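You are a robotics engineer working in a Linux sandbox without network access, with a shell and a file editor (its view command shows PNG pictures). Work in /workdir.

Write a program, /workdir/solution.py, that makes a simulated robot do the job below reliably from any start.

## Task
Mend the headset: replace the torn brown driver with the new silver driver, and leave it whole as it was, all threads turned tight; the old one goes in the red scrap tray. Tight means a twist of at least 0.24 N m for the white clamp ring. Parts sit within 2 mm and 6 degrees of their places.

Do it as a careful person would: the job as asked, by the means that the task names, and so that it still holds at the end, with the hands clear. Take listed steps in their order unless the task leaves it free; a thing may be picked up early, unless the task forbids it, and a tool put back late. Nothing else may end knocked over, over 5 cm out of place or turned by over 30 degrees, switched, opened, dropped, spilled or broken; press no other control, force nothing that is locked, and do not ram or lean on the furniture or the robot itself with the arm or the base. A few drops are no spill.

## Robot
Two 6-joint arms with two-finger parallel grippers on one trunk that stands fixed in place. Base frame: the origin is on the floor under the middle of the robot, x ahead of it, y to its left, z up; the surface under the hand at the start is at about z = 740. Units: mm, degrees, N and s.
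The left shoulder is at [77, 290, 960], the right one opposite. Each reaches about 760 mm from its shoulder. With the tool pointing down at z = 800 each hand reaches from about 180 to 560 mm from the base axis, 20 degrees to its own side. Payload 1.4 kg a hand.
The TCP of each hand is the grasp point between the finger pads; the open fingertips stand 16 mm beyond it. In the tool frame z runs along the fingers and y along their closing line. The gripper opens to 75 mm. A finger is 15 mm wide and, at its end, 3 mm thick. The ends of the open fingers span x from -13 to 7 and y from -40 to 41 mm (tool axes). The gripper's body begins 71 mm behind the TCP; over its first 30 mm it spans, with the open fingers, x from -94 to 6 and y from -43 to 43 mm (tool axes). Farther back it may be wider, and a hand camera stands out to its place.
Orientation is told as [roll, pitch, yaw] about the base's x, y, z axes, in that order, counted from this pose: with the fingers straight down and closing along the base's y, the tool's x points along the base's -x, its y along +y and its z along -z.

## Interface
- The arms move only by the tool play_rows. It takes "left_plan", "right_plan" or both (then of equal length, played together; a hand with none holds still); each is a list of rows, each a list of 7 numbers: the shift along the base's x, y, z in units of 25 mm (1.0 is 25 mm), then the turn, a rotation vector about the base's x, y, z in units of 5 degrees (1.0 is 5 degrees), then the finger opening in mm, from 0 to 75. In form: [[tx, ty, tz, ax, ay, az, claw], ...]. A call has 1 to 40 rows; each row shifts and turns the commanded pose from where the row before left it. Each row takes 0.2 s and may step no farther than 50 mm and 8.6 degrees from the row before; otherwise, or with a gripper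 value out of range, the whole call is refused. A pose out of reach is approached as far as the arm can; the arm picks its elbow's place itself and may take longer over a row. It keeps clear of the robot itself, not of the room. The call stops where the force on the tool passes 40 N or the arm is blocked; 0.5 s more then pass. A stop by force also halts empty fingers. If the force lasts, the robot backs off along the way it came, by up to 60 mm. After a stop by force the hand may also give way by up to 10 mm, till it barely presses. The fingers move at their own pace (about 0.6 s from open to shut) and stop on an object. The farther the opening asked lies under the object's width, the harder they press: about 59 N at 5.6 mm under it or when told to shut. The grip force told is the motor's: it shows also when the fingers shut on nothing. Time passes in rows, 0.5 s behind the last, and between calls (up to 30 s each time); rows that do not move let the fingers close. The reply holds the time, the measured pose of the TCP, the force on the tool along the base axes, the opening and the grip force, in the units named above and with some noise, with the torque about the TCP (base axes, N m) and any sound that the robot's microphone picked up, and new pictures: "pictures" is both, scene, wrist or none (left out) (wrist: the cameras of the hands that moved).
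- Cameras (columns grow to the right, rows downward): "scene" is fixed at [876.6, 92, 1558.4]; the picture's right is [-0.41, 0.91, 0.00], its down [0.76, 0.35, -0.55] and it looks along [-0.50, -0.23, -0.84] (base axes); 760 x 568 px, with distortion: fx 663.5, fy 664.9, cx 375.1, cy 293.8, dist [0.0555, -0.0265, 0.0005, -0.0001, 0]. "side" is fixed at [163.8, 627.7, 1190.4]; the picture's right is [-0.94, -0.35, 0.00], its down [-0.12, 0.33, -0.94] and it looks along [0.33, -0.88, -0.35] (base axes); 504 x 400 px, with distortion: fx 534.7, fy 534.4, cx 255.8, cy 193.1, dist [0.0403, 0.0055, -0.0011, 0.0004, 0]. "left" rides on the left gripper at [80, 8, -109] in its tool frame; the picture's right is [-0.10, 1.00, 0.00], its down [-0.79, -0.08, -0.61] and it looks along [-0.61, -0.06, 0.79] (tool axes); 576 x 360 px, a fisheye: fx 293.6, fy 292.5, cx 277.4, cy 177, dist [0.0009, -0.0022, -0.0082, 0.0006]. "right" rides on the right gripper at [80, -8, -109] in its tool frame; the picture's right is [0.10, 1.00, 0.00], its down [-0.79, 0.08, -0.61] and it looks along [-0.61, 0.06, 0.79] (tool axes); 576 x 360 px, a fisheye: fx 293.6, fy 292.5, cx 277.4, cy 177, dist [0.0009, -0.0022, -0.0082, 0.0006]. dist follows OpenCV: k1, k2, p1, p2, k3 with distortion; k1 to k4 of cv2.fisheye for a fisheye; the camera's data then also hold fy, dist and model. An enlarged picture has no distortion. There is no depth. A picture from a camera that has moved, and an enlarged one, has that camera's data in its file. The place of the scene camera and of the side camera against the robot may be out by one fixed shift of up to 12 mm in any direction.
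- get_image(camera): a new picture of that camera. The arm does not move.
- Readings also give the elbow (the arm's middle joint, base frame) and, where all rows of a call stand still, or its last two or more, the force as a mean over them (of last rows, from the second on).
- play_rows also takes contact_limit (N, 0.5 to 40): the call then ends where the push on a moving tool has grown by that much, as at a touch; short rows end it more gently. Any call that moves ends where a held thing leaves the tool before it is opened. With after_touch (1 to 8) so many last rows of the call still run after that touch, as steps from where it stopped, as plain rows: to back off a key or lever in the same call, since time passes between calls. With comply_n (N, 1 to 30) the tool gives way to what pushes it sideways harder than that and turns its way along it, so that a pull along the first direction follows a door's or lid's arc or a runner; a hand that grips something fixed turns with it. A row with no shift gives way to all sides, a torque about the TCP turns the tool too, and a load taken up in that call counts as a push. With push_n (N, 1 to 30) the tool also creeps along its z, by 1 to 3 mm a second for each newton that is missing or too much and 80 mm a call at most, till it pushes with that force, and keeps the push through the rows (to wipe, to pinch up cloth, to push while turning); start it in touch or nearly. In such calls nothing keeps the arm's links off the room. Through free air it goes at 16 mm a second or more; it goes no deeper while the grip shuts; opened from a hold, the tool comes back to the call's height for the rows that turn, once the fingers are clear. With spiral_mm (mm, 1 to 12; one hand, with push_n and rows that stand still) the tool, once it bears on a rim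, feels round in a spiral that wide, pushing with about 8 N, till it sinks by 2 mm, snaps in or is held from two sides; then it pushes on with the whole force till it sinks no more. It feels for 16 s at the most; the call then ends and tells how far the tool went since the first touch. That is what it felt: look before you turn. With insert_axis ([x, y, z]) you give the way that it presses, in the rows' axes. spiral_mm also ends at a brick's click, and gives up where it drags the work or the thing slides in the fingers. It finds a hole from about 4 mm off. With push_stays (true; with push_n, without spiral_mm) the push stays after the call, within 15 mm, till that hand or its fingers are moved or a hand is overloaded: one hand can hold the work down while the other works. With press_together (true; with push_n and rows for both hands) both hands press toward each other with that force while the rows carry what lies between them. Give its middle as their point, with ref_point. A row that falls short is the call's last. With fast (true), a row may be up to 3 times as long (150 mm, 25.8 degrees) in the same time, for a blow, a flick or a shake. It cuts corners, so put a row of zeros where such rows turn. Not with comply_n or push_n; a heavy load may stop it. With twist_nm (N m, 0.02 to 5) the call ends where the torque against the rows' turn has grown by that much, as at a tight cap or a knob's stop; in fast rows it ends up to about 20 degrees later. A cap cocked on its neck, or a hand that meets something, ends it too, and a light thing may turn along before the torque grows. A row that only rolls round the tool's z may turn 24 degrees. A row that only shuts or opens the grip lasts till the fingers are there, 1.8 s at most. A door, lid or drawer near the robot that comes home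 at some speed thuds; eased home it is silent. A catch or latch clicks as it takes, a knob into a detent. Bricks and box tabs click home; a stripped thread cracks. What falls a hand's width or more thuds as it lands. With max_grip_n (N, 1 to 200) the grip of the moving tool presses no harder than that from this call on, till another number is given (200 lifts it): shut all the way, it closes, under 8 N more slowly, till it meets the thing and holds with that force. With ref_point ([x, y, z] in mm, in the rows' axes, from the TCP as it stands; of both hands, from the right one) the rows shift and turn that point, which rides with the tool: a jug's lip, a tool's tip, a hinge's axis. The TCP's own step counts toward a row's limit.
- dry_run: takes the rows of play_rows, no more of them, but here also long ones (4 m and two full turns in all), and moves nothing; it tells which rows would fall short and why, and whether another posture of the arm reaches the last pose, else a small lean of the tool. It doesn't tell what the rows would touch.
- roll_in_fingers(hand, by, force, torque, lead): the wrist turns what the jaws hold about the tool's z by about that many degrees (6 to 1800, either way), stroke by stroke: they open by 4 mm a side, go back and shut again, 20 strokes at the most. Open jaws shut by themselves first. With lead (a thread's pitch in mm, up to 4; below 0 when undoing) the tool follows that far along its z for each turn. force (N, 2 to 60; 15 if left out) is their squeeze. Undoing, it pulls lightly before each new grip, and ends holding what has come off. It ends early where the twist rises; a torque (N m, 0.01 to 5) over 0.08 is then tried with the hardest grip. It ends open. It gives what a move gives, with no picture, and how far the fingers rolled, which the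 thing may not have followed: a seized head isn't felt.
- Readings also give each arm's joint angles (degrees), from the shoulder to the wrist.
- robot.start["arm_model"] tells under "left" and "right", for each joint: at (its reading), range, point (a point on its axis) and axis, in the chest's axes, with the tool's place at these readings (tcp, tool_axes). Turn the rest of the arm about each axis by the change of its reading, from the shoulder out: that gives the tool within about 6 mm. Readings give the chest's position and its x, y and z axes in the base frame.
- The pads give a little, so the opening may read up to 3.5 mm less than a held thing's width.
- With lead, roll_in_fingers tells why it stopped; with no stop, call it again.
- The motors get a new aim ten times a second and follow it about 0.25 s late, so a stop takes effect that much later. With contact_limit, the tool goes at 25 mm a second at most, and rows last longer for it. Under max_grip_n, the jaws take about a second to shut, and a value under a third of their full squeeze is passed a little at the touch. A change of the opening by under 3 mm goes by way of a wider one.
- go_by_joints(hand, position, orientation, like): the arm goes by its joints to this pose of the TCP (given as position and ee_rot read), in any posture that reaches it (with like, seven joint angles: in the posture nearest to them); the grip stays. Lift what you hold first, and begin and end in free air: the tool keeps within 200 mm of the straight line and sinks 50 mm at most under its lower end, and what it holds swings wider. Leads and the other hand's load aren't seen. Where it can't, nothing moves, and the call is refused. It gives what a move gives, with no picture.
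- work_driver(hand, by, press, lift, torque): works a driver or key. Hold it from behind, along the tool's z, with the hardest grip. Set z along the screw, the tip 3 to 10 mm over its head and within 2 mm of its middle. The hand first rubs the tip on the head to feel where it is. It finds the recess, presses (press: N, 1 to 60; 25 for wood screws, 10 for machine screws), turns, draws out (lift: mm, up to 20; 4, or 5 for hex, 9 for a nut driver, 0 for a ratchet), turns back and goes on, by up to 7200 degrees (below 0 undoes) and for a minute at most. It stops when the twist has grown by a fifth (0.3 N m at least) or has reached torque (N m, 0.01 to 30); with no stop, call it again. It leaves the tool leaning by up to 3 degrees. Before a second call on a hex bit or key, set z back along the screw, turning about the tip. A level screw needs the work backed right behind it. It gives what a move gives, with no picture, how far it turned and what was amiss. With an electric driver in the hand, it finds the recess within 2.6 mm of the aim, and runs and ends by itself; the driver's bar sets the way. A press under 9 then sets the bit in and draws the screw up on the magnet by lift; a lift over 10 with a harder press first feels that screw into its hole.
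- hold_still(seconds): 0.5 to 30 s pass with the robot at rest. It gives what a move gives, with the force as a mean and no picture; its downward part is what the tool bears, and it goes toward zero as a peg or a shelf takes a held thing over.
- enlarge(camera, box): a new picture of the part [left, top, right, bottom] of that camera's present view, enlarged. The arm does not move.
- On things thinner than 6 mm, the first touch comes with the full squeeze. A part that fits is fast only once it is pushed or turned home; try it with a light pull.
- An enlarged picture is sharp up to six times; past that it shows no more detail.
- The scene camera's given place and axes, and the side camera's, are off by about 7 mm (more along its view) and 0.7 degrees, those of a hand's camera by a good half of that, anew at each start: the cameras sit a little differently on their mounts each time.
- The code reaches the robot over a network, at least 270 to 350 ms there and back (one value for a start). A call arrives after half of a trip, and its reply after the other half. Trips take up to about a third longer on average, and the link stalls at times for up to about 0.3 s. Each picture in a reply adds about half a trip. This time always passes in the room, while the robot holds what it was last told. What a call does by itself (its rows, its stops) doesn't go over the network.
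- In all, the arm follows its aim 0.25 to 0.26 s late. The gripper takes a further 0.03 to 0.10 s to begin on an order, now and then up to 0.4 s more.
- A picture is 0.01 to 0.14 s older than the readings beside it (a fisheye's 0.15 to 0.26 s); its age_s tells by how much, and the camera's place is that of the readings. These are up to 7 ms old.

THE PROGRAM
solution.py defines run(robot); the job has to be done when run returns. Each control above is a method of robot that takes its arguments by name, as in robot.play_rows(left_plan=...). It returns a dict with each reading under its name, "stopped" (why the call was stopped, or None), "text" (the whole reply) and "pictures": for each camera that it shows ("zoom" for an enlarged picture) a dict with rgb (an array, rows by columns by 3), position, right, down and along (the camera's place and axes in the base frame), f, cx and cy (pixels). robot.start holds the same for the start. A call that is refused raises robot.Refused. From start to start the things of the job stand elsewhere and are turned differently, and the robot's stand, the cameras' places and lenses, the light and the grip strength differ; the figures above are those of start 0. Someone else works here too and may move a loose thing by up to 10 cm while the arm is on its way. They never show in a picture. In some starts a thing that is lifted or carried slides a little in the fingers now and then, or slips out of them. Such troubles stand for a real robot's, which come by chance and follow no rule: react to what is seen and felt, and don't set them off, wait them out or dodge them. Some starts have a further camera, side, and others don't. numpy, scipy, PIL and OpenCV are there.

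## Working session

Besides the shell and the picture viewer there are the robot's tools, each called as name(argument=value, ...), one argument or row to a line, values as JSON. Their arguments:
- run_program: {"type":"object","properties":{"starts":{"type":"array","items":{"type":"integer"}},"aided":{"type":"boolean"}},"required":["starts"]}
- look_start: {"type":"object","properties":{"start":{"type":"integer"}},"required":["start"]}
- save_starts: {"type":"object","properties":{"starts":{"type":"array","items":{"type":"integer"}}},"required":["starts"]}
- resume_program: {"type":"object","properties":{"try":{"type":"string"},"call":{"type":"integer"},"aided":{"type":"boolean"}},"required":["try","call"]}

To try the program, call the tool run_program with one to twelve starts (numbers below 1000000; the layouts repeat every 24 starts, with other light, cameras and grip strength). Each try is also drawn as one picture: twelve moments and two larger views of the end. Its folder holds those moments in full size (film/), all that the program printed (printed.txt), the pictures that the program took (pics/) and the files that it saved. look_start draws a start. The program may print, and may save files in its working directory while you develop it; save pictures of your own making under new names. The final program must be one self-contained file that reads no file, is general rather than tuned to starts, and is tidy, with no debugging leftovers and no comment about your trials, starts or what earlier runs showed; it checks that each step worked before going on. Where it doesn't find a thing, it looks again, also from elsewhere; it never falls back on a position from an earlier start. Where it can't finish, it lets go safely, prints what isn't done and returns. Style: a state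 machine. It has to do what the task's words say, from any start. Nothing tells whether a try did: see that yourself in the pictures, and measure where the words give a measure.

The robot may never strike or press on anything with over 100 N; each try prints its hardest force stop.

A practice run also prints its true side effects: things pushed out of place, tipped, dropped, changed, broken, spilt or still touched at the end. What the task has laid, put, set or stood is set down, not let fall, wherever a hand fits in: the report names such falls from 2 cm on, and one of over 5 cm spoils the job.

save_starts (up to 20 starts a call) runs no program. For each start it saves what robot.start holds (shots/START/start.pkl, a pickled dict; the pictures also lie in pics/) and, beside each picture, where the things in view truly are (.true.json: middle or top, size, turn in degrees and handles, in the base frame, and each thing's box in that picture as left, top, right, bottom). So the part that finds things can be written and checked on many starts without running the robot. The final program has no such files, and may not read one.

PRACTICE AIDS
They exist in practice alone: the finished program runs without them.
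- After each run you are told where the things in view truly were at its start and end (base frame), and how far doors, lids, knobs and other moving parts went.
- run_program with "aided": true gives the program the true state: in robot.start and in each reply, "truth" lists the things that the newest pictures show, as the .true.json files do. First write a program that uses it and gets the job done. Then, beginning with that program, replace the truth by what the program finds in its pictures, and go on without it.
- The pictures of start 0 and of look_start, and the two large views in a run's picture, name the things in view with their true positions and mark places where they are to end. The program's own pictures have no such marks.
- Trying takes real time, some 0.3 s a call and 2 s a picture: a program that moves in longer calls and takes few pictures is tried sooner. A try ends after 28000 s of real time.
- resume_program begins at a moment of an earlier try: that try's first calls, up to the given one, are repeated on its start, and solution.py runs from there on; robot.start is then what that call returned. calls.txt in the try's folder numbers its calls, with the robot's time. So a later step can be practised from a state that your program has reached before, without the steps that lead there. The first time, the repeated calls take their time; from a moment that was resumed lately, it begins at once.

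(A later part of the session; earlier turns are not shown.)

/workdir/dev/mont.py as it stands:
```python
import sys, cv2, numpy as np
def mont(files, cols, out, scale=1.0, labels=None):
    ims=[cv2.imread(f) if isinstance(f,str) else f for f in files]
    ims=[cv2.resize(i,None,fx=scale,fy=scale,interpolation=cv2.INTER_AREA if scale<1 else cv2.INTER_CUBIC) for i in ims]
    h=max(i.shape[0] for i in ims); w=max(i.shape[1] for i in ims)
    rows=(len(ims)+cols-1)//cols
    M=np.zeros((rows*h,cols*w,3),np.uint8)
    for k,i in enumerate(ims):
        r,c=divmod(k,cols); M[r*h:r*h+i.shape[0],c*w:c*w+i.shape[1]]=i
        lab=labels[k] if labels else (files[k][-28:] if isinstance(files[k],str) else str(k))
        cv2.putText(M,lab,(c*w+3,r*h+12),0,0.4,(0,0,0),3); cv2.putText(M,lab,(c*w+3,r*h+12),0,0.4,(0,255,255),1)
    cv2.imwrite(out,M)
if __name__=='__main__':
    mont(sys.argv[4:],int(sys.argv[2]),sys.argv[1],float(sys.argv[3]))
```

run_program(
  starts=[23],
  aided=true,
)

```text
start 23: the program ran to its end; ended at 5 s after 8 calls; force stops 0; side effects: none; picture: runs/003_start23/film.png
truly, at the start (base frame, mm): new silver driver middle [539.0, -29.0, 760.0], turned 68.0 degrees; copper grille middle [547.0, 145.0, 789.0], turned -90.0 degrees; white clamp ring middle [547.0, 145.0, 787.0], turned -90.0 degrees; grey ear pad middle [547.0, 145.0, 793.0], turned -90.0 degrees; torn brown driver middle [547.0, 145.0, 783.0], turned -90.0 degrees; scrap top [523.0, -137.0, 756.0], turned 148.0 degrees; red scrap tray middle [523.0, -137.0, 763.0], turned 148.0 degrees; teal work board middle [485.0, 115.0, 756.0], turned -90.0 degrees; one-ear headset middle [487.0, 148.0, 768.0], turned -90.0 degrees
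truly, at the end (base frame, mm): new silver driver middle [539.0, -29.0, 760.0], turned 68.0 degrees; copper grille middle [547.0, 145.0, 789.0], turned -90.0 degrees; white clamp ring middle [547.0, 145.0, 787.0], turned -90.0 degrees; grey ear pad middle [547.0, 145.0, 793.0], turned -90.0 degrees; torn brown driver middle [547.0, 145.0, 783.0], turned -90.0 degrees; scrap top [523.0, -137.0, 756.0], turned 148.0 degrees; red scrap tray middle [523.0, -137.0, 763.0], turned 148.0 degrees; teal work board middle [485.0, 115.0, 756.0], turned -90.0 degrees; one-ear headset middle [487.0, 148.0, 768.0], turned -90.0 degrees
man_all (568, 760, 3) {'position': array([ 276. ,  835.3, 1399.5]), 'right': array([-0.9073, -0.4205,  0.    ]), 'down': array([-0.2143,  0.4623, -0.8604]), 'along': array([ 0.3618, -0.7807, -0.5096]), 'f': 1135.9, 'cx': 574.8, 'cy': 224.5, 'age_s': 0.035}
1.47 times; it has an f, cx and cy of its own
man_a (568, 760, 3) {'position': array([ 276. ,  835.3, 1399.5]), 'right': array([-0.9073, -0.4205,  0.    ]), 'down': array([-0.2143,  0.4623, -0.8604]), 'along': array([ 0.3618, -0.7807, -0.5096]), 'f': 2458.9, 'cx': 1152.0, 'cy': 233.1, 'age_s': 0.047}
3.17 times; it has an f, cx and cy of its own
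man_b (568, 760, 3) {'position': array([ 276. ,  835.3, 1399.5]), 'right': array([-0.9073, -0.4205,  0.    ]), 'down': array([-0.2143,  0.4623, -0.8604]), 'along': array([ 0.3618, -0.7807, -0.5096]), 'f': 2209.9, 'cx': 763.7, 'cy': 437.0, 'age_s': 0.035}
2.85 times; it has an f, cx and cy of its own
man_c (568, 760, 3) {'position': array([ 276. ,  835.3, 1399.5]), 'right': array([-0.9073, -0.4205,  0.    ]), 'down': array([-0.2143,  0.4623, -0.8604]), 'along': array([ 0.3618, -0.7807, -0.5096]), 'f': 2464.6, 'cx': 933.4, 'cy': -145.8, 'age_s': 0.027}
3.18 times; it has an f, cx and cy of its own
man_d (568, 760, 3) {'position': array([ 276. ,  835.3, 1399.5]), 'right': array([-0.9073, -0.4205,  0.    ]), 'down': array([-0.2143,  0.4623, -0.8604]), 'along': array([ 0.3618, -0.7807, -0.5096]), 'f': 2454.4, 'cx': 648.7, 'cy': 138.5, 'age_s': 0.029}
3.17 times; it has an f, cx and cy of its own
cup (568, 760, 3) {'position': array([ 276. ,  835.3, 1399.5]), 'right': array([-0.9073, -0.4205,  0.    ]), 'down': array([-0.2143,  0.4623, -0.8604]), 'along': array([ 0.3618, -0.7807, -0.5096]), 'f': 3691.8, 'cx': 237.6, 'cy': -267.1, 'age_s': 0.044}
4.76 times; it has an f, cx and cy of its own
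drv (568, 760, 3) {'position': array([ 276. ,  835.3, 1399.5]), 'right': array([-0.9073, -0.4205,  0.    ]), 'down': array([-0.2143,  0.4623, -0.8604]), 'along': array([ 0.3618, -0.7807, -0.5096]), 'f': 3398.4, 'cx': -35.5, 'cy': 104.0, 'age_s': 0.043}
4.39 times; it has an f, cx and cy of its own
l (576, 576, 3) {'position': array([ 157.7,  495.7, 1086. ]), 'right': array([0.091 , 0.9957, 0.0148]), 'down': array([ 0.7897, -0.0813,  0.6082]), 'along': array([ 0.6068, -0.0436, -0.7937]), 'f': 1648.7, 'cx': 272.7, 'cy': 270.1, 'age_s': 0.202}
5.62 times; it has an f, cx and cy of its own
```

```bash
cd /workdir; ls -R runs/003_start23; cat runs/003_start23/calls.txt; cd runs/003_start23; python3 ../../dev/mont.py ../../dev/m.png 2 1.2 man_a.png man_b.png man_c.png man_d.png;  python3 ../../dev/mont.py ../../dev/m2.png 2 1.2 cup.png drv.png
```

```text
runs/003_start23:
calls.txt
cup.png
drv.png
film
film.png
l.png
man_a.png
man_all.png
man_b.png
man_c.png
man_d.png
pics
printed.txt
solution.py

runs/003_start23/film:
00_0s.png
01_0s.png
02_0s.png
03_0s.png
04_0s.png
05_0s.png
06_5s.png
07_5s.png
08_5s.png
09_5s.png
10_5s.png
11_5s.png

runs/003_start23/pics:
000_left.json
000_left.png
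000_right.json
000_right.png
000_scene.json
000_scene.png
000_side.json
000_side.png
001_zoom.json
001_zoom.png
002_zoom.json
002_zoom.png
003_zoom.json
003_zoom.png
004_zoom.json
004_zoom.png
005_zoom.json
005_zoom.png
006_zoom.json
006_zoom.png
007_zoom.json
007_zoom.png
008_zoom.json
008_zoom.png
1 0.2 s enlarge
2 0.8 s enlarge
3 1.4 s enlarge
4 1.9 s enlarge
5 2.5 s enlarge
6 3.1 s enlarge
7 3.7 s enlarge
8 4.2 s enlarge
```

View /workdir/dev/m.png

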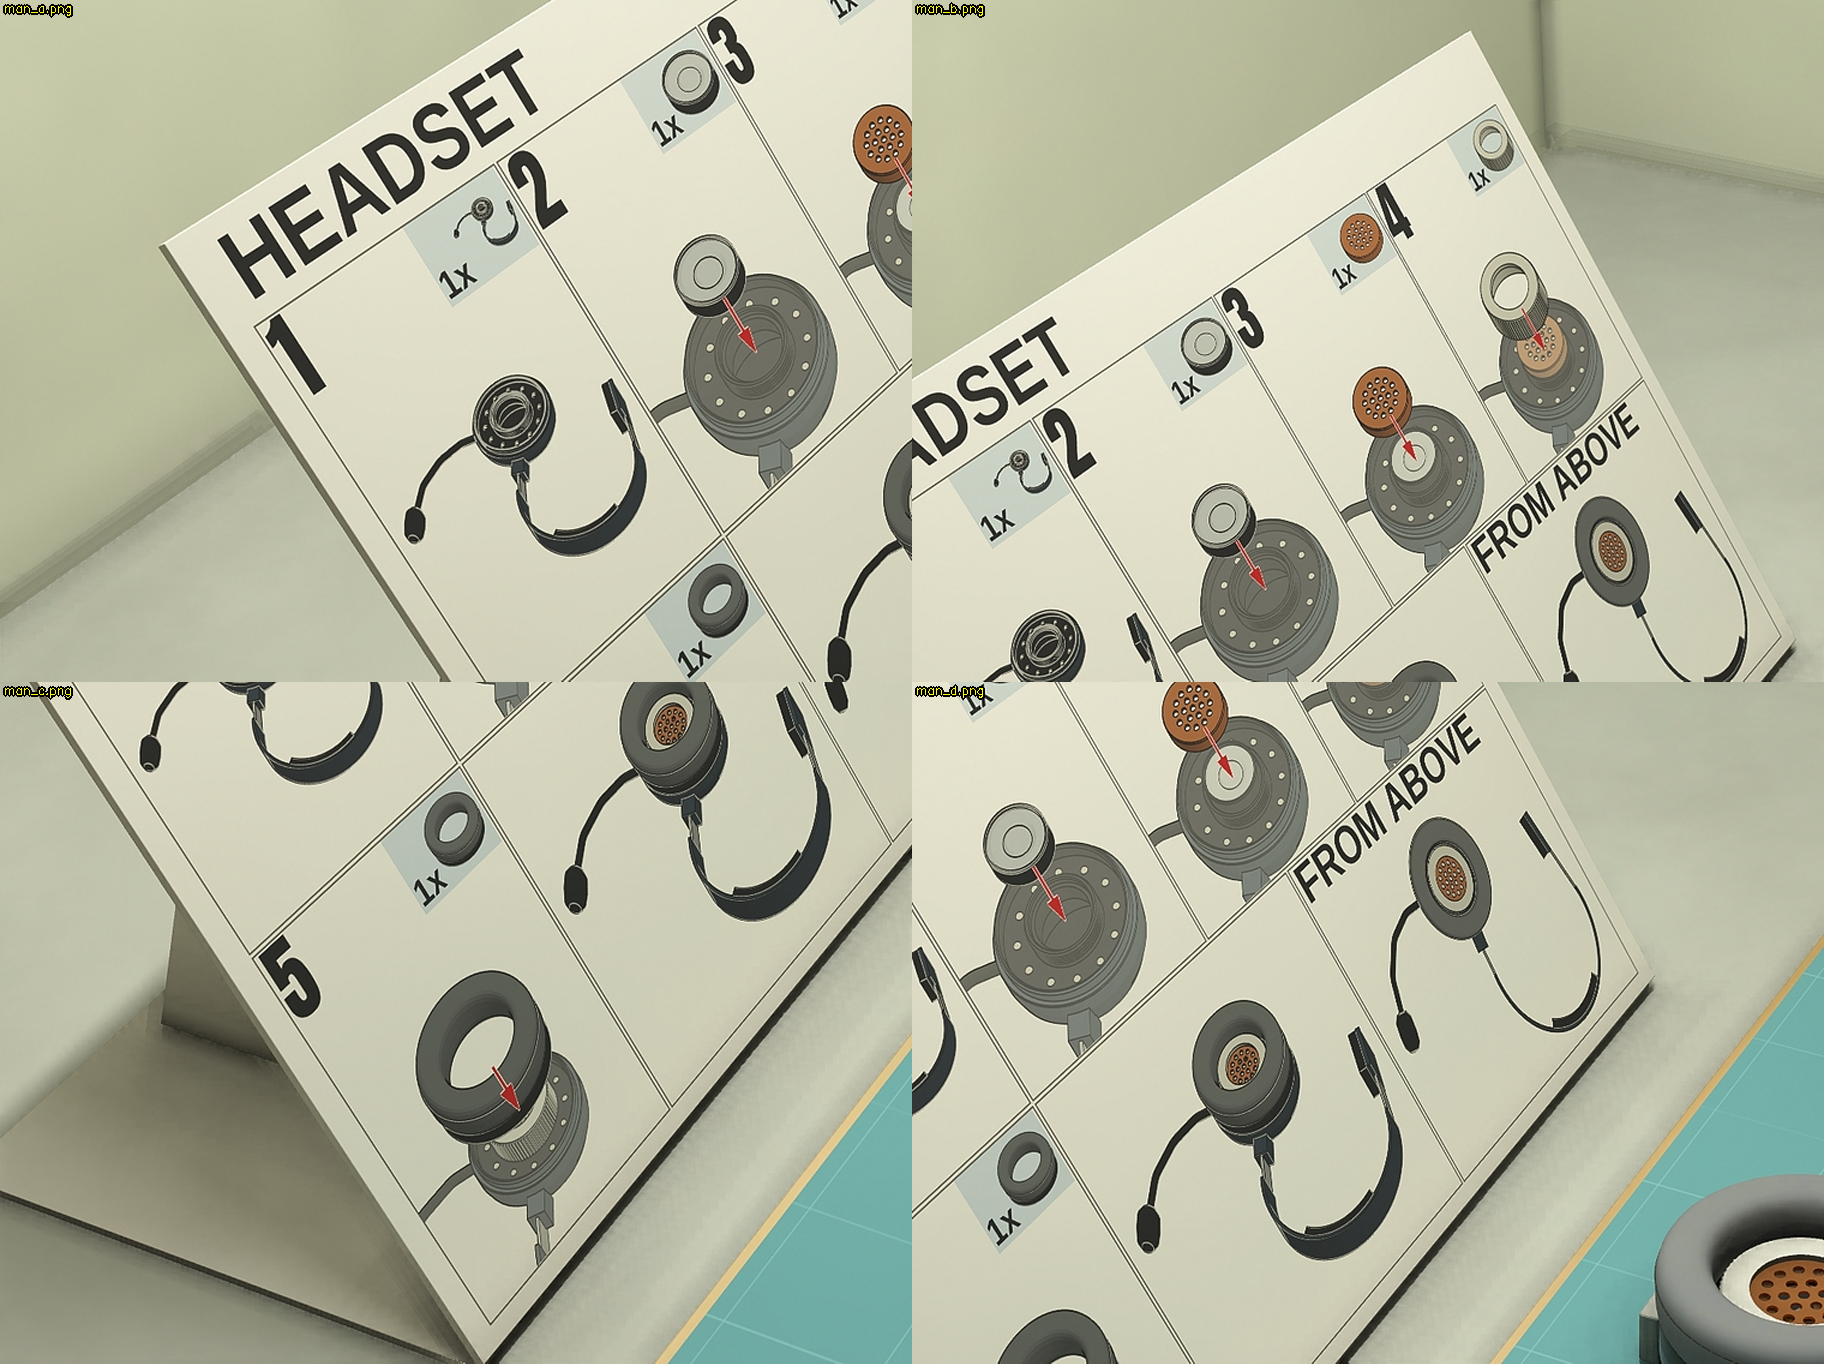

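View /workdir/dev/m2.png

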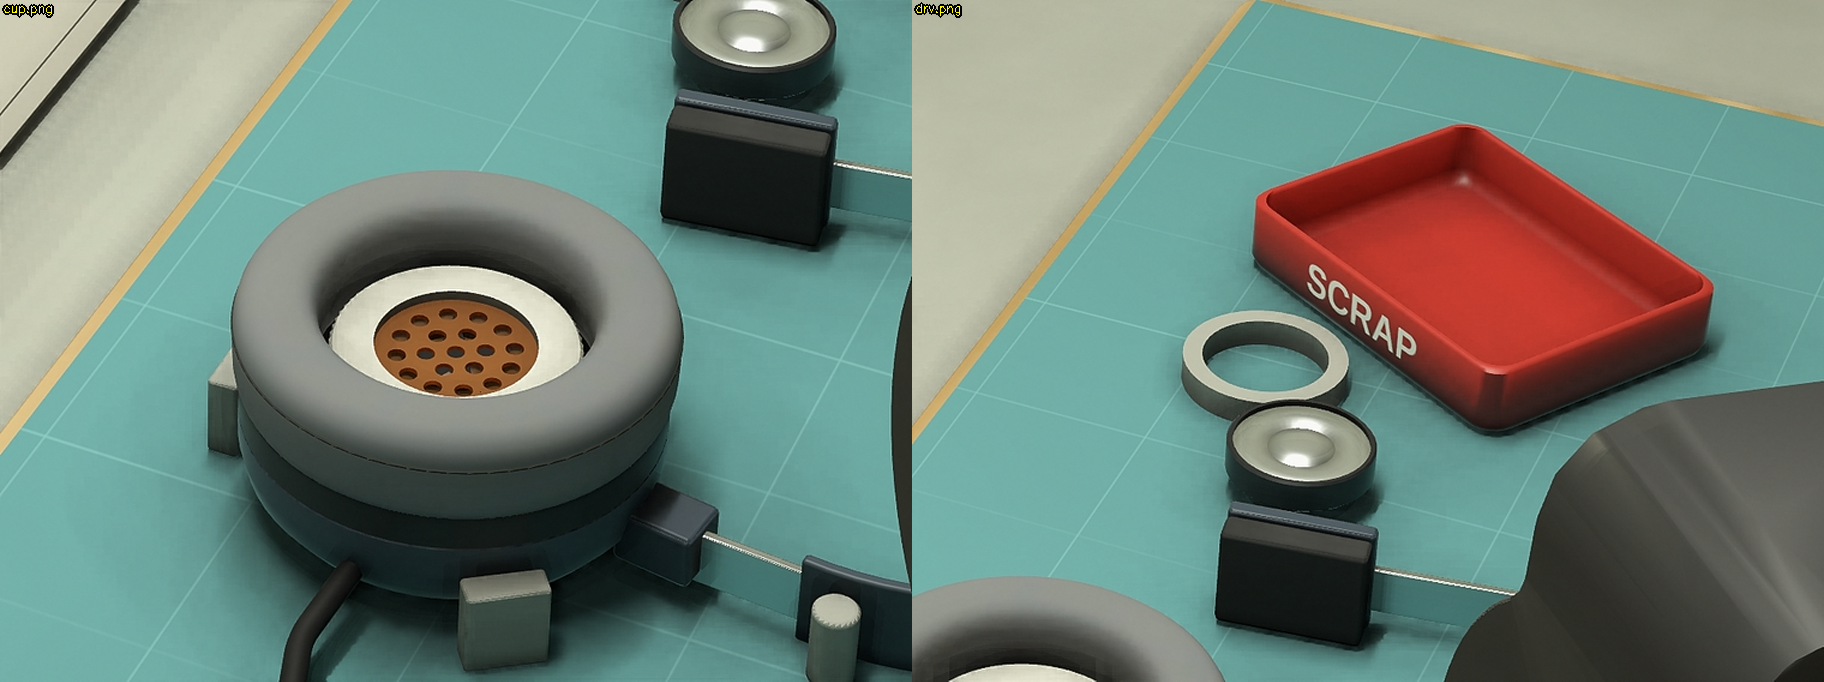

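```bash
cd /workdir; cat > dev/kin.py <<'E'
import numpy as np
from scipy.spatial.transform import Rotation as Rot
R0=np.diag([-1.,1,-1])
def rv(v): return Rot.from_rotvec(v).as_matrix()
def rpy(a): return Rot.from_euler('xyz',a,degrees=True).as_matrix()@R0
def to_rpy(R): return Rot.from_matrix(R@R0).as_euler('xyz',degrees=True)
class Kin:
    def __init__(s,start,hand):
        m=start['arm_model'][hand]; s.idx=[0,1,3,4,5,6]
        s.at=np.array(m['at'])[s.idx]; s.rng=np.array(m['range'])[s.idx]
        c=np.array(start['chest position'])
        s.pt=np.array(m['point'])[s.idx]+c; s.ax=np.array(m['axis'])[s.idx]; s.ax/=np.linalg.norm(s.ax,axis=1)[:,None]
        s.tcp=np.array(m['tcp'])+c; s.R=Rot.from_matrix(np.array(m['tool_axes']).T).as_matrix()
    def fk(s,q):
        R=np.eye(3); t=np.zeros(3); A=[];P=[]
        for i in range(6):
            A.append(R@s.ax[i]); P.append(R@s.pt[i]+t)
            Ri=rv(s.ax[i]*np.radians(q[i]-s.at[i])); t=R@(s.pt[i]-Ri@s.pt[i])+t; R=R@Ri
        p=R@s.tcp+t; A=np.array(A);P=np.array(P)
        J=np.vstack([np.cross(A,p-P).T,A.T])
        return p,R@s.R,J,P
    def ik(s,p,R,q0=None):
        q=s.at.copy() if q0 is None else np.array(q0,float)
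        for k in range(100):
            pp,RR,J,_=s.fk(q)
            e=np.r_[p-pp,200*Rot.from_matrix(R@RR.T).as_rotvec()]
            if np.linalg.norm(e)<0.05: break
            J=J*np.r_[1,1,1,200,200,200][:,None]
            d=np.degrees(J.T@np.linalg.solve(J@J.T+100*np.eye(6),e)); d*=min(1,15/np.abs(d).max())
            q=np.clip(q+d,s.rng[:,0],s.rng[:,1])
        return q,np.linalg.norm(e)
E
python3 - <<'E'
import sys; sys.path.insert(0,'dev')
from kin import *
import pickle
np.set_printoptions(precision=1,suppress=True,linewidth=200)
for i in range(24):
    s=pickle.load(open(f'shots/{i}/start.pkl','rb'))
    print(i,s['chest position'],s['left_position'],s['left_ee_rot'],s['right_position'],s['right_ee_rot'],s['arm_model']['left']['point'][0], list(s['pictures']))
s=pickle.load(open('shots/0/start.pkl','rb'))
K=Kin(s,'left')
for cup in [(547,95),(497,45),(497,95),(447,195)]:
  for tilt in (0,10,20,30):
    out=[]
    for yaw in range(-140,101,20):
        R=rv([0,0,np.radians(yaw)])@rv([0,-np.radians(tilt),0])@R0
        q,e=K.ik(np.array([*cup,797.]),R)
        out.append(f'{yaw}:{q[2]:.0f}' if e<0.5 else '-')
    print(cup,tilt,out)
E
```

```text
0 [-0.1, 0.1, 960.0] [303.3, 137.8, 977.6] [-0.5, 0.0, -0.3] [310.1, -120.4, 1002.1] [0.7, -0.1, 0.3] [60.0, 300.0, -40.9] ['scene', 'right', 'left', 'side']
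1 [0.1, 0.1, 960.1] [290.6, 167.3, 1027.7] [0.2, -0.4, 0.0] [294.8, -153.9, 1023.8] [0.7, 0.0, 0.4] [60.0, 300.0, -40.9] ['scene', 'right', 'left', 'side']
2 [0.1, -0.1, 960.0] [322.0, 228.9, 1006.1] [0.2, -0.1, -0.1] [266.0, -77.1, 1022.6] [0.7, -1.3, 0.1] [60.0, 300.0, -40.9] ['scene', 'right', 'left', 'side']
3 [-0.2, 0.0, 960.1] [220.8, 503.6, 1005.1] [0.8, 0.0, 0.2] [268.2, -45.8, 1001.6] [0.4, 0.1, 0.3] [60.0, 300.0, -40.9] ['scene', 'right', 'left', 'side']
4 [0.1, -0.0, 960.0] [315.5, 235.9, 977.2] [-0.6, -0.3, 0.0] [267.4, -48.5, 978.0] [0.6, 0.1, 0.2] [60.0, 300.0, -40.9] ['scene', 'right', 'left', 'side']
5 [0.1, 0.0, 960.2] [317.6, 227.7, 976.8] [0.0, 1.2, -0.1] [268.7, -42.5, 978.7] [0.6, 0.0, 0.3] [60.0, 300.0, -40.9] ['scene', 'right', 'left', 'side']
6 [-0.2, 0.1, 960.2] [321.7, 227.4, 976.7] [-0.1, 0.0, -0.1] [267.7, -47.6, 998.1] [0.7, 0.0, 0.3] [60.0, 300.0, -40.9] ['scene', 'right', 'left', 'side']
7 [-0.1, -0.0, 960.0] [307.4, 248.5, 976.7] [0.5, 0.0, -0.1] [271.6, -14.2, 978.1] [0.5, 0.1, 0.3] [60.0, 300.0, -40.9] ['scene', 'right', 'left', 'side']
8 [-0.0, -0.0, 960.0] [335.6, 205.0, 977.2] [0.6, 0.6, 0.0] [321.0, -97.7, 978.3] [0.1, -0.7, 0.2] [60.0, 300.0, -40.9] ['scene', 'right', 'left', 'side']
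9 [0.0, -0.2, 959.9] [315.4, 236.5, 976.5] [-0.3, 0.0, 0.0] [269.7, -47.1, 1002.0] [0.0, -0.4, 0.2] [60.0, 300.0, -40.9] ['scene', 'right', 'left', 'side']
10 [0.0, -0.1, 960.1] [327.9, 220.9, 977.6] [-0.2, -0.4, 0.0] [307.1, -126.7, 977.5] [0.4, 0.2, 0.3] [60.0, 300.0, -40.9] ['scene', 'right', 'left', 'side']
11 [-0.2, -0.1, 960.1] [239.8, 487.8, 975.6] [0.7, 0.2, 0.2] [264.1, -70.3, 977.6] [0.0, -0.3, 0.3] [60.0, 300.0, -40.9] ['scene', 'right', 'left', 'side']
12 [-0.0, 0.1, 960.0] [318.6, 233.6, 976.4] [0.4, 0.1, 0.0] [317.9, -101.1, 977.9] [0.1, -0.3, 0.3] [60.0, 300.0, -40.9] ['scene', 'right', 'left', 'side']
13 [-0.0, -0.1, 960.0] [285.9, 175.2, 1033.4] [-1.1, -1.1, -0.1] [316.7, -102.7, 978.1] [0.7, -0.1, 0.2] [60.0, 300.0, -40.9] ['scene', 'right', 'left', 'side']
14 [0.1, -0.0, 959.9] [261.2, 465.6, 976.9] [0.6, 0.1, 0.2] [294.4, -156.0, 977.2] [0.4, 0.0, 0.2] [60.0, 300.0, -40.9] ['scene', 'right', 'left', 'side']
15 [0.1, 0.0, 960.0] [306.9, 129.2, 1005.6] [-0.5, -0.1, -0.2] [331.0, -212.4, 977.3] [0.4, 0.2, 0.1] [60.0, 300.0, -40.9] ['scene', 'right', 'left', 'side']
16 [-0.2, -0.2, 959.9] [283.7, 173.4, 1022.8] [0.9, 0.7, -0.3] [320.0, -97.1, 977.6] [-0.2, -0.3, 0.1] [60.0, 300.0, -40.9] ['scene', 'right', 'left', 'side']
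17 [0.0, -0.0, 960.0] [255.1, 471.4, 975.7] [0.6, 0.3, 0.2] [317.9, -105.3, 977.5] [-0.1, -0.6, 0.4] [60.0, 300.0, -40.9] ['scene', 'right', 'left', 'side']
18 [-0.1, -0.0, 960.1] [298.8, 145.8, 977.3] [-0.5, 0.0, -0.4] [309.8, -123.3, 977.7] [0.6, -0.1, 0.1] [60.0, 300.0, -40.9] ['scene', 'right', 'left', 'side']
19 [-0.0, 0.0, 960.0] [317.4, 227.6, 1009.5] [-0.4, 1.0, -0.1] [267.7, -45.5, 978.8] [0.8, 0.0, 0.3] [60.0, 300.0, -40.9] ['scene', 'right', 'left', 'side']
20 [0.2, 0.1, 960.0] [291.8, 162.0, 1021.9] [-0.5, -0.2, -0.1] [306.7, -131.1, 977.4] [0.0, -0.2, 0.3] [60.0, 300.0, -40.9] ['scene', 'right', 'left', 'side']
21 [0.2, -0.1, 960.0] [342.8, 195.7, 977.5] [-0.5, -0.3, 0.0] [313.2, -113.4, 977.9] [0.7, -0.1, 0.2] [60.0, 300.0, -40.9] ['scene', 'right', 'left', 'side']
22 [0.0, 0.0, 959.8] [302.1, 148.9, 978.3] [0.2, -0.5, -0.4] [317.2, -101.5, 977.8] [0.6, -0.1, 0.2] [60.0, 300.0, -40.9] ['scene', 'right', 'left', 'side']
23 [-0.0, -0.0, 960.1] [237.8, 490.2, 976.0] [0.8, 0.1, 0.3] [259.1, -83.9, 1000.3] [0.6, -0.1, 0.3] [60.0, 300.0, -40.9] ['scene', 'right', 'left', 'side']
(547, 95) 0 ['-140:46', '-120:31', '-', '-', '-', '-', '-', '-', '-', '-', '-', '80:36', '-']
(547, 95) 10 ['-140:24', '-120:22', '-100:21', '-80:19', '-60:16', '-40:14', '-20:14', '0:14', '20:16', '40:19', '60:21', '80:23', '-']
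(547, 95) 20 ['-', '-', '-100:36', '-80:48', '-60:55', '-40:59', '-20:60', '0:59', '20:54', '40:45', '60:30', '-', '-']
(547, 95) 30 ['-', '-', '-100:42', '-80:62', '-60:73', '-40:79', '-20:80', '0:78', '20:70', '40:57', '60:33', '-', '-']
(497, 45) 0 ['-140:57', '-120:47', '-100:33', '-', '-', '-', '-', '-', '-', '40:34', '60:48', '80:58', '-']
(497, 45) 10 ['-140:49', '-120:48', '-100:48', '-80:48', '-60:47', '-40:47', '-20:47', '0:47', '20:48', '40:48', '60:48', '80:49', '-']
(497, 45) 20 ['-140:35', '-120:48', '-100:57', '-80:64', '-60:69', '-40:71', '-20:71', '0:69', '20:64', '40:57', '60:47', '80:34', '-']
(497, 45) 30 ['-', '-120:45', '-100:64', '-80:77', '-60:85', '-40:88', '-20:88', '0:84', '20:76', '40:64', '60:44', '-', '-']
(497, 95) 0 ['-140:71', '-120:64', '-100:56', '-80:46', '-60:37', '-40:30', '-20:28', '0:33', '20:42', '40:51', '60:60', '80:68', '-']
(497, 95) 10 ['-140:63', '-120:63', '-100:63', '-80:62', '-60:62', '-40:62', '-20:62', '0:62', '20:62', '40:62', '60:63', '80:63', '-']
(497, 95) 20 ['-140:52', '-120:60', '-100:68', '-80:74', '-60:78', '-40:81', '-20:81', '0:80', '20:76', '40:71', '60:64', '80:56', '-']
(497, 95) 30 ['-', '-120:56', '-100:71', '-80:83', '-60:91', '-40:96', '-20:97', '0:94', '20:88', '40:78', '60:64', '80:45', '-']
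(447, 195) 0 ['-', '-120:99', '-100:94', '-80:89', '-60:85', '-40:82', '-20:80', '0:81', '20:83', '40:87', '60:91', '80:97', '100:101']
(447, 195) 10 ['-', '-120:96', '-100:96', '-80:96', '-60:95', '-40:95', '-20:95', '0:95', '20:95', '40:95', '60:96', '80:96', '100:96']
(447, 195) 20 ['-', '-120:92', '-100:97', '-80:101', '-60:105', '-40:108', '-20:109', '0:108', '20:106', '40:103', '60:99', '80:94', '-']
(447, 195) 30 ['-', '-120:86', '-100:96', '-80:106', '-60:114', '-40:119', '-20:121', '0:120', '20:116', '40:110', '60:101', '80:91', '-']
```

```bash
cd /workdir; cat > dev/lib0.py <<'E'
import numpy as np, cv2, pickle, time
from kin import *
np.set_printoptions(precision=2,suppress=True,linewidth=200)
def tool(yaw,tilt): return rv([0,0,np.radians(yaw)])@rv([0,-np.radians(tilt),0])@R0
class Arm:
    def __init__(s,robot,hand,cmd=None):
        s.rb=robot; s.h=hand; s.take(robot.start); s.cp=s.p.copy(); s.cR=s.R.copy(); s.claw=s.w
    def take(s,r):
        s.r=r; h=s.h
        if h+'_position' in r:
            s.p=np.array(r[h+'_position']); s.R=rpy(r[h+'_ee_rot']); s.F=np.array(r[h+'_force']); s.T=np.array(r[h+'_wrist_torque']); s.w=r[h+'_gripper_width']; s.ff=r[h+'_finger_force']; s.q=np.array(r[h+'_joint angles'])
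    def show(s,tag=''):
        print(f"{tag:10s} t={s.r.get('t')} {s.h} p={s.p} rpy={to_rpy(s.R)} err={s.p-s.cp} {np.degrees(Rot.from_matrix(s.R@s.cR.T).as_rotvec())} F={s.F} T={s.T} w={s.w} ff={s.ff} stop={s.r['stopped']}")
    def rows(s,rows,**k):
        r=s.rb.play_rows(**{s.h+'_plan':[[float(x) for x in a] for a in rows]},**k); s.take(r); return r
    def go(s,p=None,R=None,claw=None,step=25,ang=5,still=0,tag='go',**k):
        p=s.cp if p is None else np.array(p,float); R=s.cR if R is None else R
        if claw is not None: s.claw=claw
        d=p-s.cp; w=np.degrees(Rot.from_matrix(R@s.cR.T).as_rotvec())
        n=int(max(1,np.ceil(np.linalg.norm(d)/step),np.ceil(np.linalg.norm(w)/ang)))
        cl=float(np.clip(s.claw,0,75))
        r=s.rows([[*(d/n/25),*(w/n/5),cl]]*n+[[0,0,0,0,0,0,cl]]*still,**k)
        s.cp=p.copy(); s.cR=R.copy(); s.show(tag); return r
    def by(s,d,**k): return s.go(s.cp+np.array(d,float),**k)
def truth(r): return {t['name']:t for t in r.get('truth',[])} if isinstance(r.get('truth'),list) else r.get('truth')
def proj(c,P):
    P=np.atleast_2d(P)-c['position']; x,y,z=P@c['right'],P@c['down'],P@c['along']
    if c.get('model')=='fisheye':
        r=np.hypot(x,y); th=np.arctan2(r,z); k=c['dist']; d=th*(1+k[0]*th**2+k[1]*th**4+k[2]*th**6+k[3]*th**8)/np.maximum(r,1e-9); u,v=x*d,y*d
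    else:
        u,v=x/z,y/z
        if c.get('model')=='radial':
            k=c['dist']; r2=u*u+v*v; g=1+k[0]*r2+k[1]*r2**2+k[4]*r2**3
            u,v=u*g+2*k[2]*u*v+k[3]*(r2+2*u*u),v*g+k[2]*(r2+2*v*v)+2*k[3]*u*v
    return np.c_[c['cx']+c['f']*u,c['cy']+c.get('fy',c['f'])*v]
def zoom(robot,cam,c,P,half,name=None):
    u=proj(c,P)[0]; H,W=c['rgb'].shape[:2]; hx=half*W/H if cam in('scene','side') else half
    u=np.clip(u,[hx,half],[W-hx,H-half])
    r=robot.enlarge(camera=cam,box=[int(u[0]-hx),int(u[1]-half),int(u[0]+hx),int(u[1]+half)])
    z=r['pictures']['zoom']
    if name: cv2.imwrite(name+'.png',z['rgb'][:,:,::-1])
    return z
E
cat > solution.py <<'E'
import sys; sys.path.insert(0,'/workdir/dev')
from lib0 import *
def run(robot):
    print(robot.start['truth'])
    L=Arm(robot,'left'); S=robot.start['pictures']
    cup=np.array([497,95,0.])
    r=L.go(cup+[-20,0,900],tool(-25,15),pictures='wrist'); print(r['text'])
    L.by([0,0,0],still=2)
    L.by([0,0,0],still=2)
    for i in range(3): L.by([1,0,0],still=1)
    for i in range(3): L.by([-1,0,0],still=1)
    for i in range(3): L.by([0,0,1],still=1)
    for i in range(3): L.by([0,0,-1],still=1)
    for i in range(3): L.by([0,1,0],still=1)
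    for i in range(3): L.by([0,-1,0],still=1)
    r=L.go(cup+[0,0,850],tool(-25,15),still=2,pictures='wrist')
    c=r['pictures']['left']
    zoom(robot,'left',c,cup+[0,0,795],110,'cup')
    r=L.go(cup+[-60,0,880],tool(0,0),still=2,pictures='wrist')
    c=r['pictures']['left']
    zoom(robot,'side',S['side'],L.p+[20,0,20],60,'side_open')
    zoom(robot,'scene',S['scene'],L.p+[20,0,20],60,'scene_open')
    r=L.go(claw=40,still=3,pictures='wrist')
    zoom(robot,'left',c,L.p,100,'f40')
    r=L.go(claw=0,still=3,pictures='wrist')
    zoom(robot,'left',c,L.p,50,'f0')
    r=L.go(L.cp,tool(-90,0),claw=40,still=2,pictures='wrist')
    zoom(robot,'side',S['side'],L.p+[0,0,20],60,'side_90')
    r=L.go(L.cp,tool(80,0),claw=40,still=2,pictures='wrist')
    zoom(robot,'side',S['side'],L.p+[0,0,20],60,'side_m90')
E
```

```text
(no output)
```

run_program(
  starts=[0],
  aided=true,
)

```text
start 0: the program ran to its end; ended at 52 s after 34 calls; force stops 0; side effects: none; picture: runs/004_start0/film.png
truly, at the start (base frame, mm): new silver driver middle [424.0, -84.0, 760.0], turned -74.0 degrees; copper grille middle [497.0, 95.0, 789.0], turned -90.0 degrees; white clamp ring middle [497.0, 95.0, 787.0], turned -90.0 degrees; grey ear pad middle [497.0, 95.0, 793.0], turned -90.0 degrees; torn brown driver middle [497.0, 95.0, 783.0], turned -90.0 degrees; scrap top [395.0, -215.0, 756.0], turned -90.0 degrees; one-ear headset middle [437.0, 97.0, 768.0], turned -90.0 degrees; red scrap tray middle [395.0, -215.0, 763.0], turned -90.0 degrees; teal work board middle [435.0, 65.0, 756.0], turned -90.0 degrees
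truly, at the end (base frame, mm): new silver driver middle [424.0, -84.0, 760.0], turned -74.0 degrees; copper grille middle [497.0, 95.0, 789.0], turned -90.0 degrees; white clamp ring middle [497.0, 95.0, 787.0], turned -90.0 degrees; grey ear pad middle [497.0, 95.0, 793.0], turned -90.0 degrees; torn brown driver middle [497.0, 95.0, 783.0], turned -90.0 degrees; scrap top [395.0, -215.0, 756.0], turned -90.0 degrees; one-ear headset middle [437.0, 97.0, 768.0], turned -90.0 degrees; teal work board middle [435.0, 65.0, 756.0], turned -90.0 degrees; red scrap tray middle [395.0, -215.0, 763.0], turned -90.0 degrees; headset leaflet middle [783.0, -31.0, 873.0], turned -80.0 degrees
.2 -15.1 -24.8] err=[-0.6 -0.9 -1. ] [ 0.13 -0.17  0.25] F=[-0.2 -0.9 -0.2] T=[0.04 0.02 0.01] w=74.9 ff=0.0 stop=None
go         t=18.7 left p=[476.3  94.1 901. ] rpy=[  0.2 -15.1 -24.8] err=[-0.7 -0.9  0. ] [ 0.13 -0.17  0.25] F=[0.4 0.  1. ] T=[-0.01 -0.01  0.05] w=74.9 ff=0.2 stop=None
go         t=19.9 left p=[476.3  94.1 900.9] rpy=[  0.2 -15.1 -24.8] err=[-0.7 -0.9  0.9] [ 0.13 -0.17  0.25] F=[ 1.1 -0.6  0.1] T=[0.03 0.03 0.04] w=74.9 ff=0.0 stop=None
go         t=21.1 left p=[476.4  94.5 900.9] rpy=[  0.2 -15.1 -24.8] err=[-0.6 -1.5  0.9] [ 0.13 -0.17  0.25] F=[ 0.4 -0.9  0.5] T=[0.   0.02 0.01] w=74.9 ff=0.1 stop=None
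go         t=22.3 left p=[476.6  94.7 900.8] rpy=[  0.2 -15.1 -24.8] err=[-0.4 -2.3  0.8] [ 0.13 -0.17  0.25] F=[ 1.1 -0.1  1.2] T=[0.   0.02 0.  ] w=74.9 ff=0.1 stop=None
go         t=23.5 left p=[475.6  96.  899. ] rpy=[  0.2 -14.8 -24.9] err=[-1.4 -2.  -1. ] [0.26 0.1  0.15] F=[ 2.8 -1.9  0.8] T=[0.06 0.02 0.05] w=74.9 ff=0.1 stop=None
go         t=24.8 left p=[475.5  96.  898.9] rpy=[  0.2 -14.8 -24.9] err=[-1.5 -1.  -1.1] [0.26 0.1  0.15] F=[ 1.4 -0.7  0.7] T=[0.02 0.04 0.04] w=74.9 ff=0.0 stop=None
go         t=26.0 left p=[475.5  95.8 898.9] rpy=[  0.2 -14.8 -24.9] err=[-1.5 -0.2 -1.1] [0.26 0.1  0.15] F=[-0.3 -0.6 -0.4] T=[-0.01  0.02  0.03] w=74.9 ff=0.1 stop=None
go         t=27.2 left p=[475.4  95.6 899. ] rpy=[  0.2 -14.8 -24.9] err=[-1.6  0.6 -1. ] [0.26 0.1  0.15] F=[ 1.1 -0.9  0.7] T=[ 0.02  0.02 -0.02] w=74.9 ff=0.1 stop=None
go         t=29.0 left p=[496.3  93.7 855.8] rpy=[  0.3 -15.5 -24.8] err=[-0.7 -1.3  5.8] [ 0.05 -0.58  0.28] F=[-0.3  0.5  1.1] T=[0.02 0.01 0.05] w=74.9 ff=0.1 stop=None
go         t=32.1 left p=[438.7  96.6 879.9] rpy=[ 0.2 -0.7 -0. ] err=[ 1.7  1.6 -0.1] [ 0.2 -0.7  0. ] F=[-0.6  1.3 -0.4] T=[ 0.   -0.03  0.  ] w=74.9 ff=0.2 stop=None
go         t=35.1 left p=[437.3  96.8 881.1] rpy=[ 0.3 -0.4 -0.1] err=[0.3 1.8 1.1] [ 0.3 -0.4 -0.1] F=[-2.2  0.7 -0.2] T=[ 0.06 -0.04 -0.03] w=39.9 ff=0.1 stop=None
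go         t=37.6 left p=[437.   96.7 881.2] rpy=[ 0.3 -0.3 -0.1] err=[0.  1.7 1.2] [ 0.3 -0.3 -0.1] F=[-3.8  1.2 -0.3] T=[ 0.04 -0.04 -0.01] w=0.0 ff=45.6 stop=None
go         t=43.1 left p=[436.7  95.9 875. ] rpy=[ -0.5   0.6 -89.3] err=[-0.3  0.9 -5. ] [0.6 0.5 0.7] F=[ 2.4 -1.9  0.2] T=[0.03 0.03 0.08] w=39.9 ff=0.1 stop=None
go         t=51.7 left p=[435.6  94.7 875.2] rpy=[ 1.1 -0.3 79.4] err=[-1.4 -0.3 -4.8] [ 0.49  1.03 -0.6 ] F=[ 3.8 -1.4 -0.1] T=[ 0.01  0.03 -0.04] w=39.9 ff=0.1 stop=None
```

```bash
cd /workdir/runs/004_start0; head -c 7000 printed.txt; ls pics; python3 ../../dev/mont.py ../../dev/m.png 3 1 $(ls pics/*_left.png) cup.png f40.png f0.png;  python3 ../../dev/mont.py ../../dev/m2.png 2 1.2 side_open.png scene_open.png side_90.png side_m90.png
```

```text
[{'name': 'new silver driver', 'centre': [424.0, -84.0, 760.0], 'size': [40.0, 40.0, 16.0], 'yaw': -74.0, 'tilt': 0, 'foot_top_z': [752.0, 768.0]}, {'name': 'copper grille', 'centre': [497.0, 95.0, 789.0], 'size': [45.0, 45.0, 6.0], 'yaw': -90.0, 'tilt': 0, 'foot_top_z': [786.0, 792.0]}, {'name': 'white clamp ring', 'centre': [497.0, 95.0, 787.0], 'size': [54.0, 53.0, 15.0], 'yaw': -90.0, 'tilt': 0, 'foot_top_z': [779.0, 794.0]}, {'name': 'grey ear pad', 'centre': [497.0, 95.0, 793.0], 'size': [95.0, 93.0, 29.0], 'yaw': -90.0, 'tilt': 0, 'foot_top_z': [778.0, 807.0]}, {'name': 'torn brown driver', 'centre': [497.0, 95.0, 783.0], 'size': [40.0, 40.0, 16.0], 'yaw': -90.0, 'tilt': 0, 'foot_top_z': [774.0, 791.0]}, {'name': 'scrap', 'top': [395.0, -215.0, 756.0], 'size': [104.0, 79.0], 'yaw': -90.0}, {'name': 'one-ear headset', 'centre': [437.0, 97.0, 768.0], 'size': [275.0, 212.0, 33.0], 'yaw': -90.0, 'tilt': 0, 'foot_top_z': [752.0, 785.0]}, {'name': 'red scrap tray', 'centre': [395.0, -215.0, 763.0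], 'size': [110.0, 85.0, 22.0], 'yaw': -90.0, 'tilt': 0, 'foot_top_z': [752.0, 774.0]}, {'name': 'teal work board', 'centre': [435.0, 65.0, 756.0], 'size': [800.0, 320.0, 32.0], 'yaw': -90.0, 'tilt': 0, 'foot_top_z': [740.0, 772.0]}]
go         t=2.4 left p=[470.5  95.  902.3] rpy=[  0.1 -14.6 -24.8] err=[-6.5  0.   2.3] [0.26 0.32 0.23] F=[-3.5  0.8 -0.9] T=[0.   0.05 0.04] w=74.9 ff=0.1 stop=None
t: 2.4
left_position: [470.5, 95.0, 902.3]
left_ee_rot: [0.1, -14.6, -24.8]
left_force: [-3.5, 0.8, -0.9]
left_wrist_torque: [0.0, 0.05, 0.04]
left_gripper_width: 74.9
left_finger_force: 0.1
left_joint angles: [26.6, 39.8, 0.0, 67.7, 57.8, 90.6, 1.7]
left_elbow: [228.2, 211.5, 1162.4]
right_position: [310.2, -120.4, 1002.1]
right_ee_rot: [0.7, -0.1, 0.3]
right_force: [0.1, 0.2, -0.1]
right_wrist_torque: [0.01, 0.0, -0.01]
right_gripper_width: 75.0
right_finger_force: 0.1
right_joint angles: [31.2, 15.9, 0.0, 81.4, 82.2, 89.5, 30.9]
right_elbow: [137.7, -253.4, 1215.0]
left joints allow a turn about the tool's z of: [120.0, -120.0]
chest position: [-0.1, 0.1, 960.0]
chest axes: [[1.0, 0.0, 0.0], [0.0, 1.0, 0.0], [0.0, 0.0, 1.0]]
go         t=3.9 left p=[471.3  95.  902.3] rpy=[  0.2 -14.7 -24.8] err=[-5.7  0.   2.3] [0.3  0.19 0.25] F=[-3.8  1.5 -0.2] T=[0.06 0.03 0.02] w=74.9 ff=0.1 stop=None
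go         t=5.4 left p=[471.5  95.1 902.4] rpy=[  0.2 -14.7 -24.8] err=[-5.5  0.1  2.4] [0.3  0.19 0.25] F=[-4.2  1.7  0. ] T=[0.02 0.01 0.04] w=74.9 ff=0.1 stop=None
go         t=6.6 left p=[473.6  94.  902.2] rpy=[  0.2 -14.9 -24.8] err=[-4.4 -1.   2.2] [0.22 0.01 0.25] F=[-3.3  1.4 -1.6] T=[-0.03  0.    0.06] w=74.9 ff=0.1 stop=None
go         t=7.8 left p=[475.3  94.2 901.6] rpy=[  0.2 -15.  -24.8] err=[-3.7 -0.8  1.6] [ 0.18 -0.08  0.25] F=[-4.   2.1 -0.2] T=[0.01 0.02 0.02] w=74.9 ff=0.0 stop=None
go         t=9.0 left p=[477.2  93.6 901.7] rpy=[  0.2 -15.2 -24.8] err=[-2.8 -1.4  1.7] [ 0.09 -0.26  0.25] F=[-2.4  0.9 -0.1] T=[-0.01 -0.02  0.03] w=74.9 ff=0.1 stop=None
go         t=10.2 left p=[477.2  93.6 901.7] rpy=[  0.2 -15.2 -24.8] err=[-1.8 -1.4  1.7] [ 0.09 -0.26  0.25] F=[-1.4  0.   0.7] T=[0.   0.02 0.02] w=74.9 ff=0.1 stop=None
go         t=11.4 left p=[477.2  93.7 901.7] rpy=[  0.2 -15.2 -24.8] err=[-0.8 -1.3  1.7] [ 0.09 -0.26  0.25] F=[ 2.4 -0.9  0.4] T=[0.03 0.04 0.01] w=74.9 ff=0.1 stop=None
go         t=12.6 left p=[476.3  94.1 901.1] rpy=[  0.2 -15.1 -24.8] err=[-0.7 -0.9  1.1] [ 0.13 -0.17  0.25] F=[ 2.2 -1.9  0.7] T=[0.02 0.06 0.04] w=74.9 ff=0.1 stop=None
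go         t=13.8 left p=[476.4  94.2 901. ] rpy=[  0.2 -15.1 -24.8] err=[-0.6 -0.8  0. ] [ 0.13 -0.17  0.25] F=[-0.4 -0.2  0.6] T=[0.04 0.01 0.03] w=74.9 ff=0.0 stop=None
go         t=15.1 left p=[476.4  94.2 901. ] rpy=[  0.2 -15.1 -24.8] err=[-0.6 -0.8 -1. ] [ 0.13 -0.17  0.25] F=[ 0.5 -0.3  0. ] T=[ 0.06 -0.01  0.05] w=74.9 ff=0.0 stop=None
go         t=16.3 left p=[476.4  94.3 901. ] rpy=[  0.2 -15.1 -24.8] err=[-0.6 -0.7 -2. ] [ 0.13 -0.17  0.25] F=[-0.4 -0.5  0.3] T=[ 0.07 -0.02  0.02] w=74.9 ff=0.1 stop=None
go         t=17.5 left p=[476.4  94.1 901. ] rpy=[  0.2 -15.1 -24.8] err=[-0.6 -0.9 -1. ] [ 0.13 -0.17  0.25] F=[-0.2 -0.9 -0.2] T=[0.04 0.02 0.01] w=74.9 ff=0.0 stop=None
go         t=18.7 left p=[476.3  94.1 901. ] rpy=[  0.2 -15.1 -24.8] err=[-0.7 -0.9  0. ] [ 0.13 -0.17  0.25] F=[0.4 0.  1. ] T=[-0.01 -0.01  0.05] w=74.9 ff=0.2 stop=None
go         t=19.9 left p=[476.3  94.1 900.9] rpy=[  0.2 -15.1 -24.8] err=[-0.7 -0.9  0.9] [ 0.13 -0.17  0.25] F=[ 1.1 -0.6  0.1] T=[0.03 0.03 0.04] w=74.9 ff=0.0 stop=None
go         t=21.1 left p=[476.4  94.5 900.9] rpy=[  0.2 -15.1 -24.8] err=[-0.6 -1.5  0.9] [ 0.13 -0.17  0.25] F=[ 0.4 -0.9  0.5] T=[0.   0.02 0.01] w=74.9 ff=0.1 stop=None
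go         t=22.3 left p=[476.6  94.7 900.8] rpy=[  0.2 -15.1 -24.8] err=[-0.4 -2.3  0.8] [ 0.13 -0.17  0.25] F=[ 1.1 -0.1  1.2] T=[0.   0.02 0.  ] w=74.9 ff=0.1 stop=None
go         t=23.5 left p=[475.6  96.  899. ] rpy=[  0.2 -14.8 -24.9] err=[-1.4 -2.  -1. ] [0.26 0.1  0.15] F=[ 2.8 -1.9  0.8] T=[0.06 0.02 0.05] w=74.9 ff=0.1 stop=None
go         t=24.8 left p=[475.5  96.  898.9] rpy=[  0.2 -14.8 -24.9] err=[-1.5 -1.  -1.1] [0.26 0.1  0.15] F=[ 1.4 -0.7  0.7] T=[0.02 0.04 0.04] w=74.9 ff=0.0 stop=None
go         t=26.0 left p=[475.5  95.8 898.9] rpy=[  0.2 -14.8 -24.9] err=[-1.5 -0.2 -1.1] [0.26 0.1  0.15] F=[-0.3 -0.6 -0.4] T=[-0.01  0.02  0.03] w=74.9 ff=0.1 stop=None
go         t=27.2 left p=[475.4  95.6 899. ] rpy=[  0.2 -14.8 -24.9] err=[-1.6  0.6 -1. ] [0.26 0.1  0.15] F=[ 1.1 -0.9  0.7] T=[ 0.02  0.02 -0.02] w=74.9 ff=0.1 stop=None
go         t=29.0 left p=[496.3  93.7 855.8] rpy=[  0.3 -15.5 -24.8] err=[-0.7 -1.3  5.8] [ 0.05 -0.58  0.28] F=[-0.3  0.5  1.1] T=[0.02 0.01 0.05] w=74.9 ff=0.1 stop=None
go         t=32.1 left p=[438.7  96.6 879.9] rpy=[ 0.2 -0.7 -0. ] err=[ 1.7  1.6 -0.1] [ 0.2 -0.7  0. ] F=[-0.6  1.3 -0.4] T=[ 0.   -0.03  0.  ] w=74.9 ff=0.2 stop=None
go         t=35.1 left p=[437.3  96.8 881.1] rpy=[ 0.3 -0.4 -0.1] err=[0.3 1.8 1.1] [ 0.3 -0.4 -0.1] F=[-2.2  0.7 -0.2] T=[ 0.06 -0.04 -0.03] w=39.9 ff=0.1 stop=None
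go         t=37.6 left p=[437.   96.7 881.2] rpy=[ 0.3 -0.3 -0.1] err=[0.  1.7 1.2] [ 0.3 -0.3 -0.1] F=[-3.8  1.2 -0.3] T=[ 0.04 -0.04 -0.01] w=0.0 ff=45.6 stop=None
go         t=43.1 left p=[436.7  95.9 875. ] rpy=[ -0.5   0.6 -89.3] err=[-0.3  0.9 -5. ] [0.6 0.5 0.7] F=[ 2.4 -1.9  0.2] T=[0.03 0.03 0.08] w=39.9 ff=0.1 stop=None
go         t=51.7 left p=[435.6  94.7 875.2] rpy=[ 1.1 -0.3 79.4] err=[-1.4 -0.3 -4.8] [ 0.49  1.03 -0.6 ] F=[ 3.8 -1.4 -0.1] T=[ 0.01  0.03 -0.04] w=39.9 ff=0.1 stop=None
000_left.json
000_left.png
000_right.json
000_right.png
000_scene.json
000_scene.png
000_side.json
000_side.png
001_left.json
001_left.png
026_left.json
026_left.png
028_zoom.json
028_zoom.png
029_left.json
029_left.png
030_zoom.json
030_zoom.png
031_zoom.json
031_zoom.png
032_left.json
032_left.png
034_zoom.json
034_zoom.png
035_left.json
035_left.png
036_zoom.json
036_zoom.png
037_left.json
037_left.png
039_zoom.json
039_zoom.png
040_left.json
040_left.png
042_zoom.json
042_zoom.png
```

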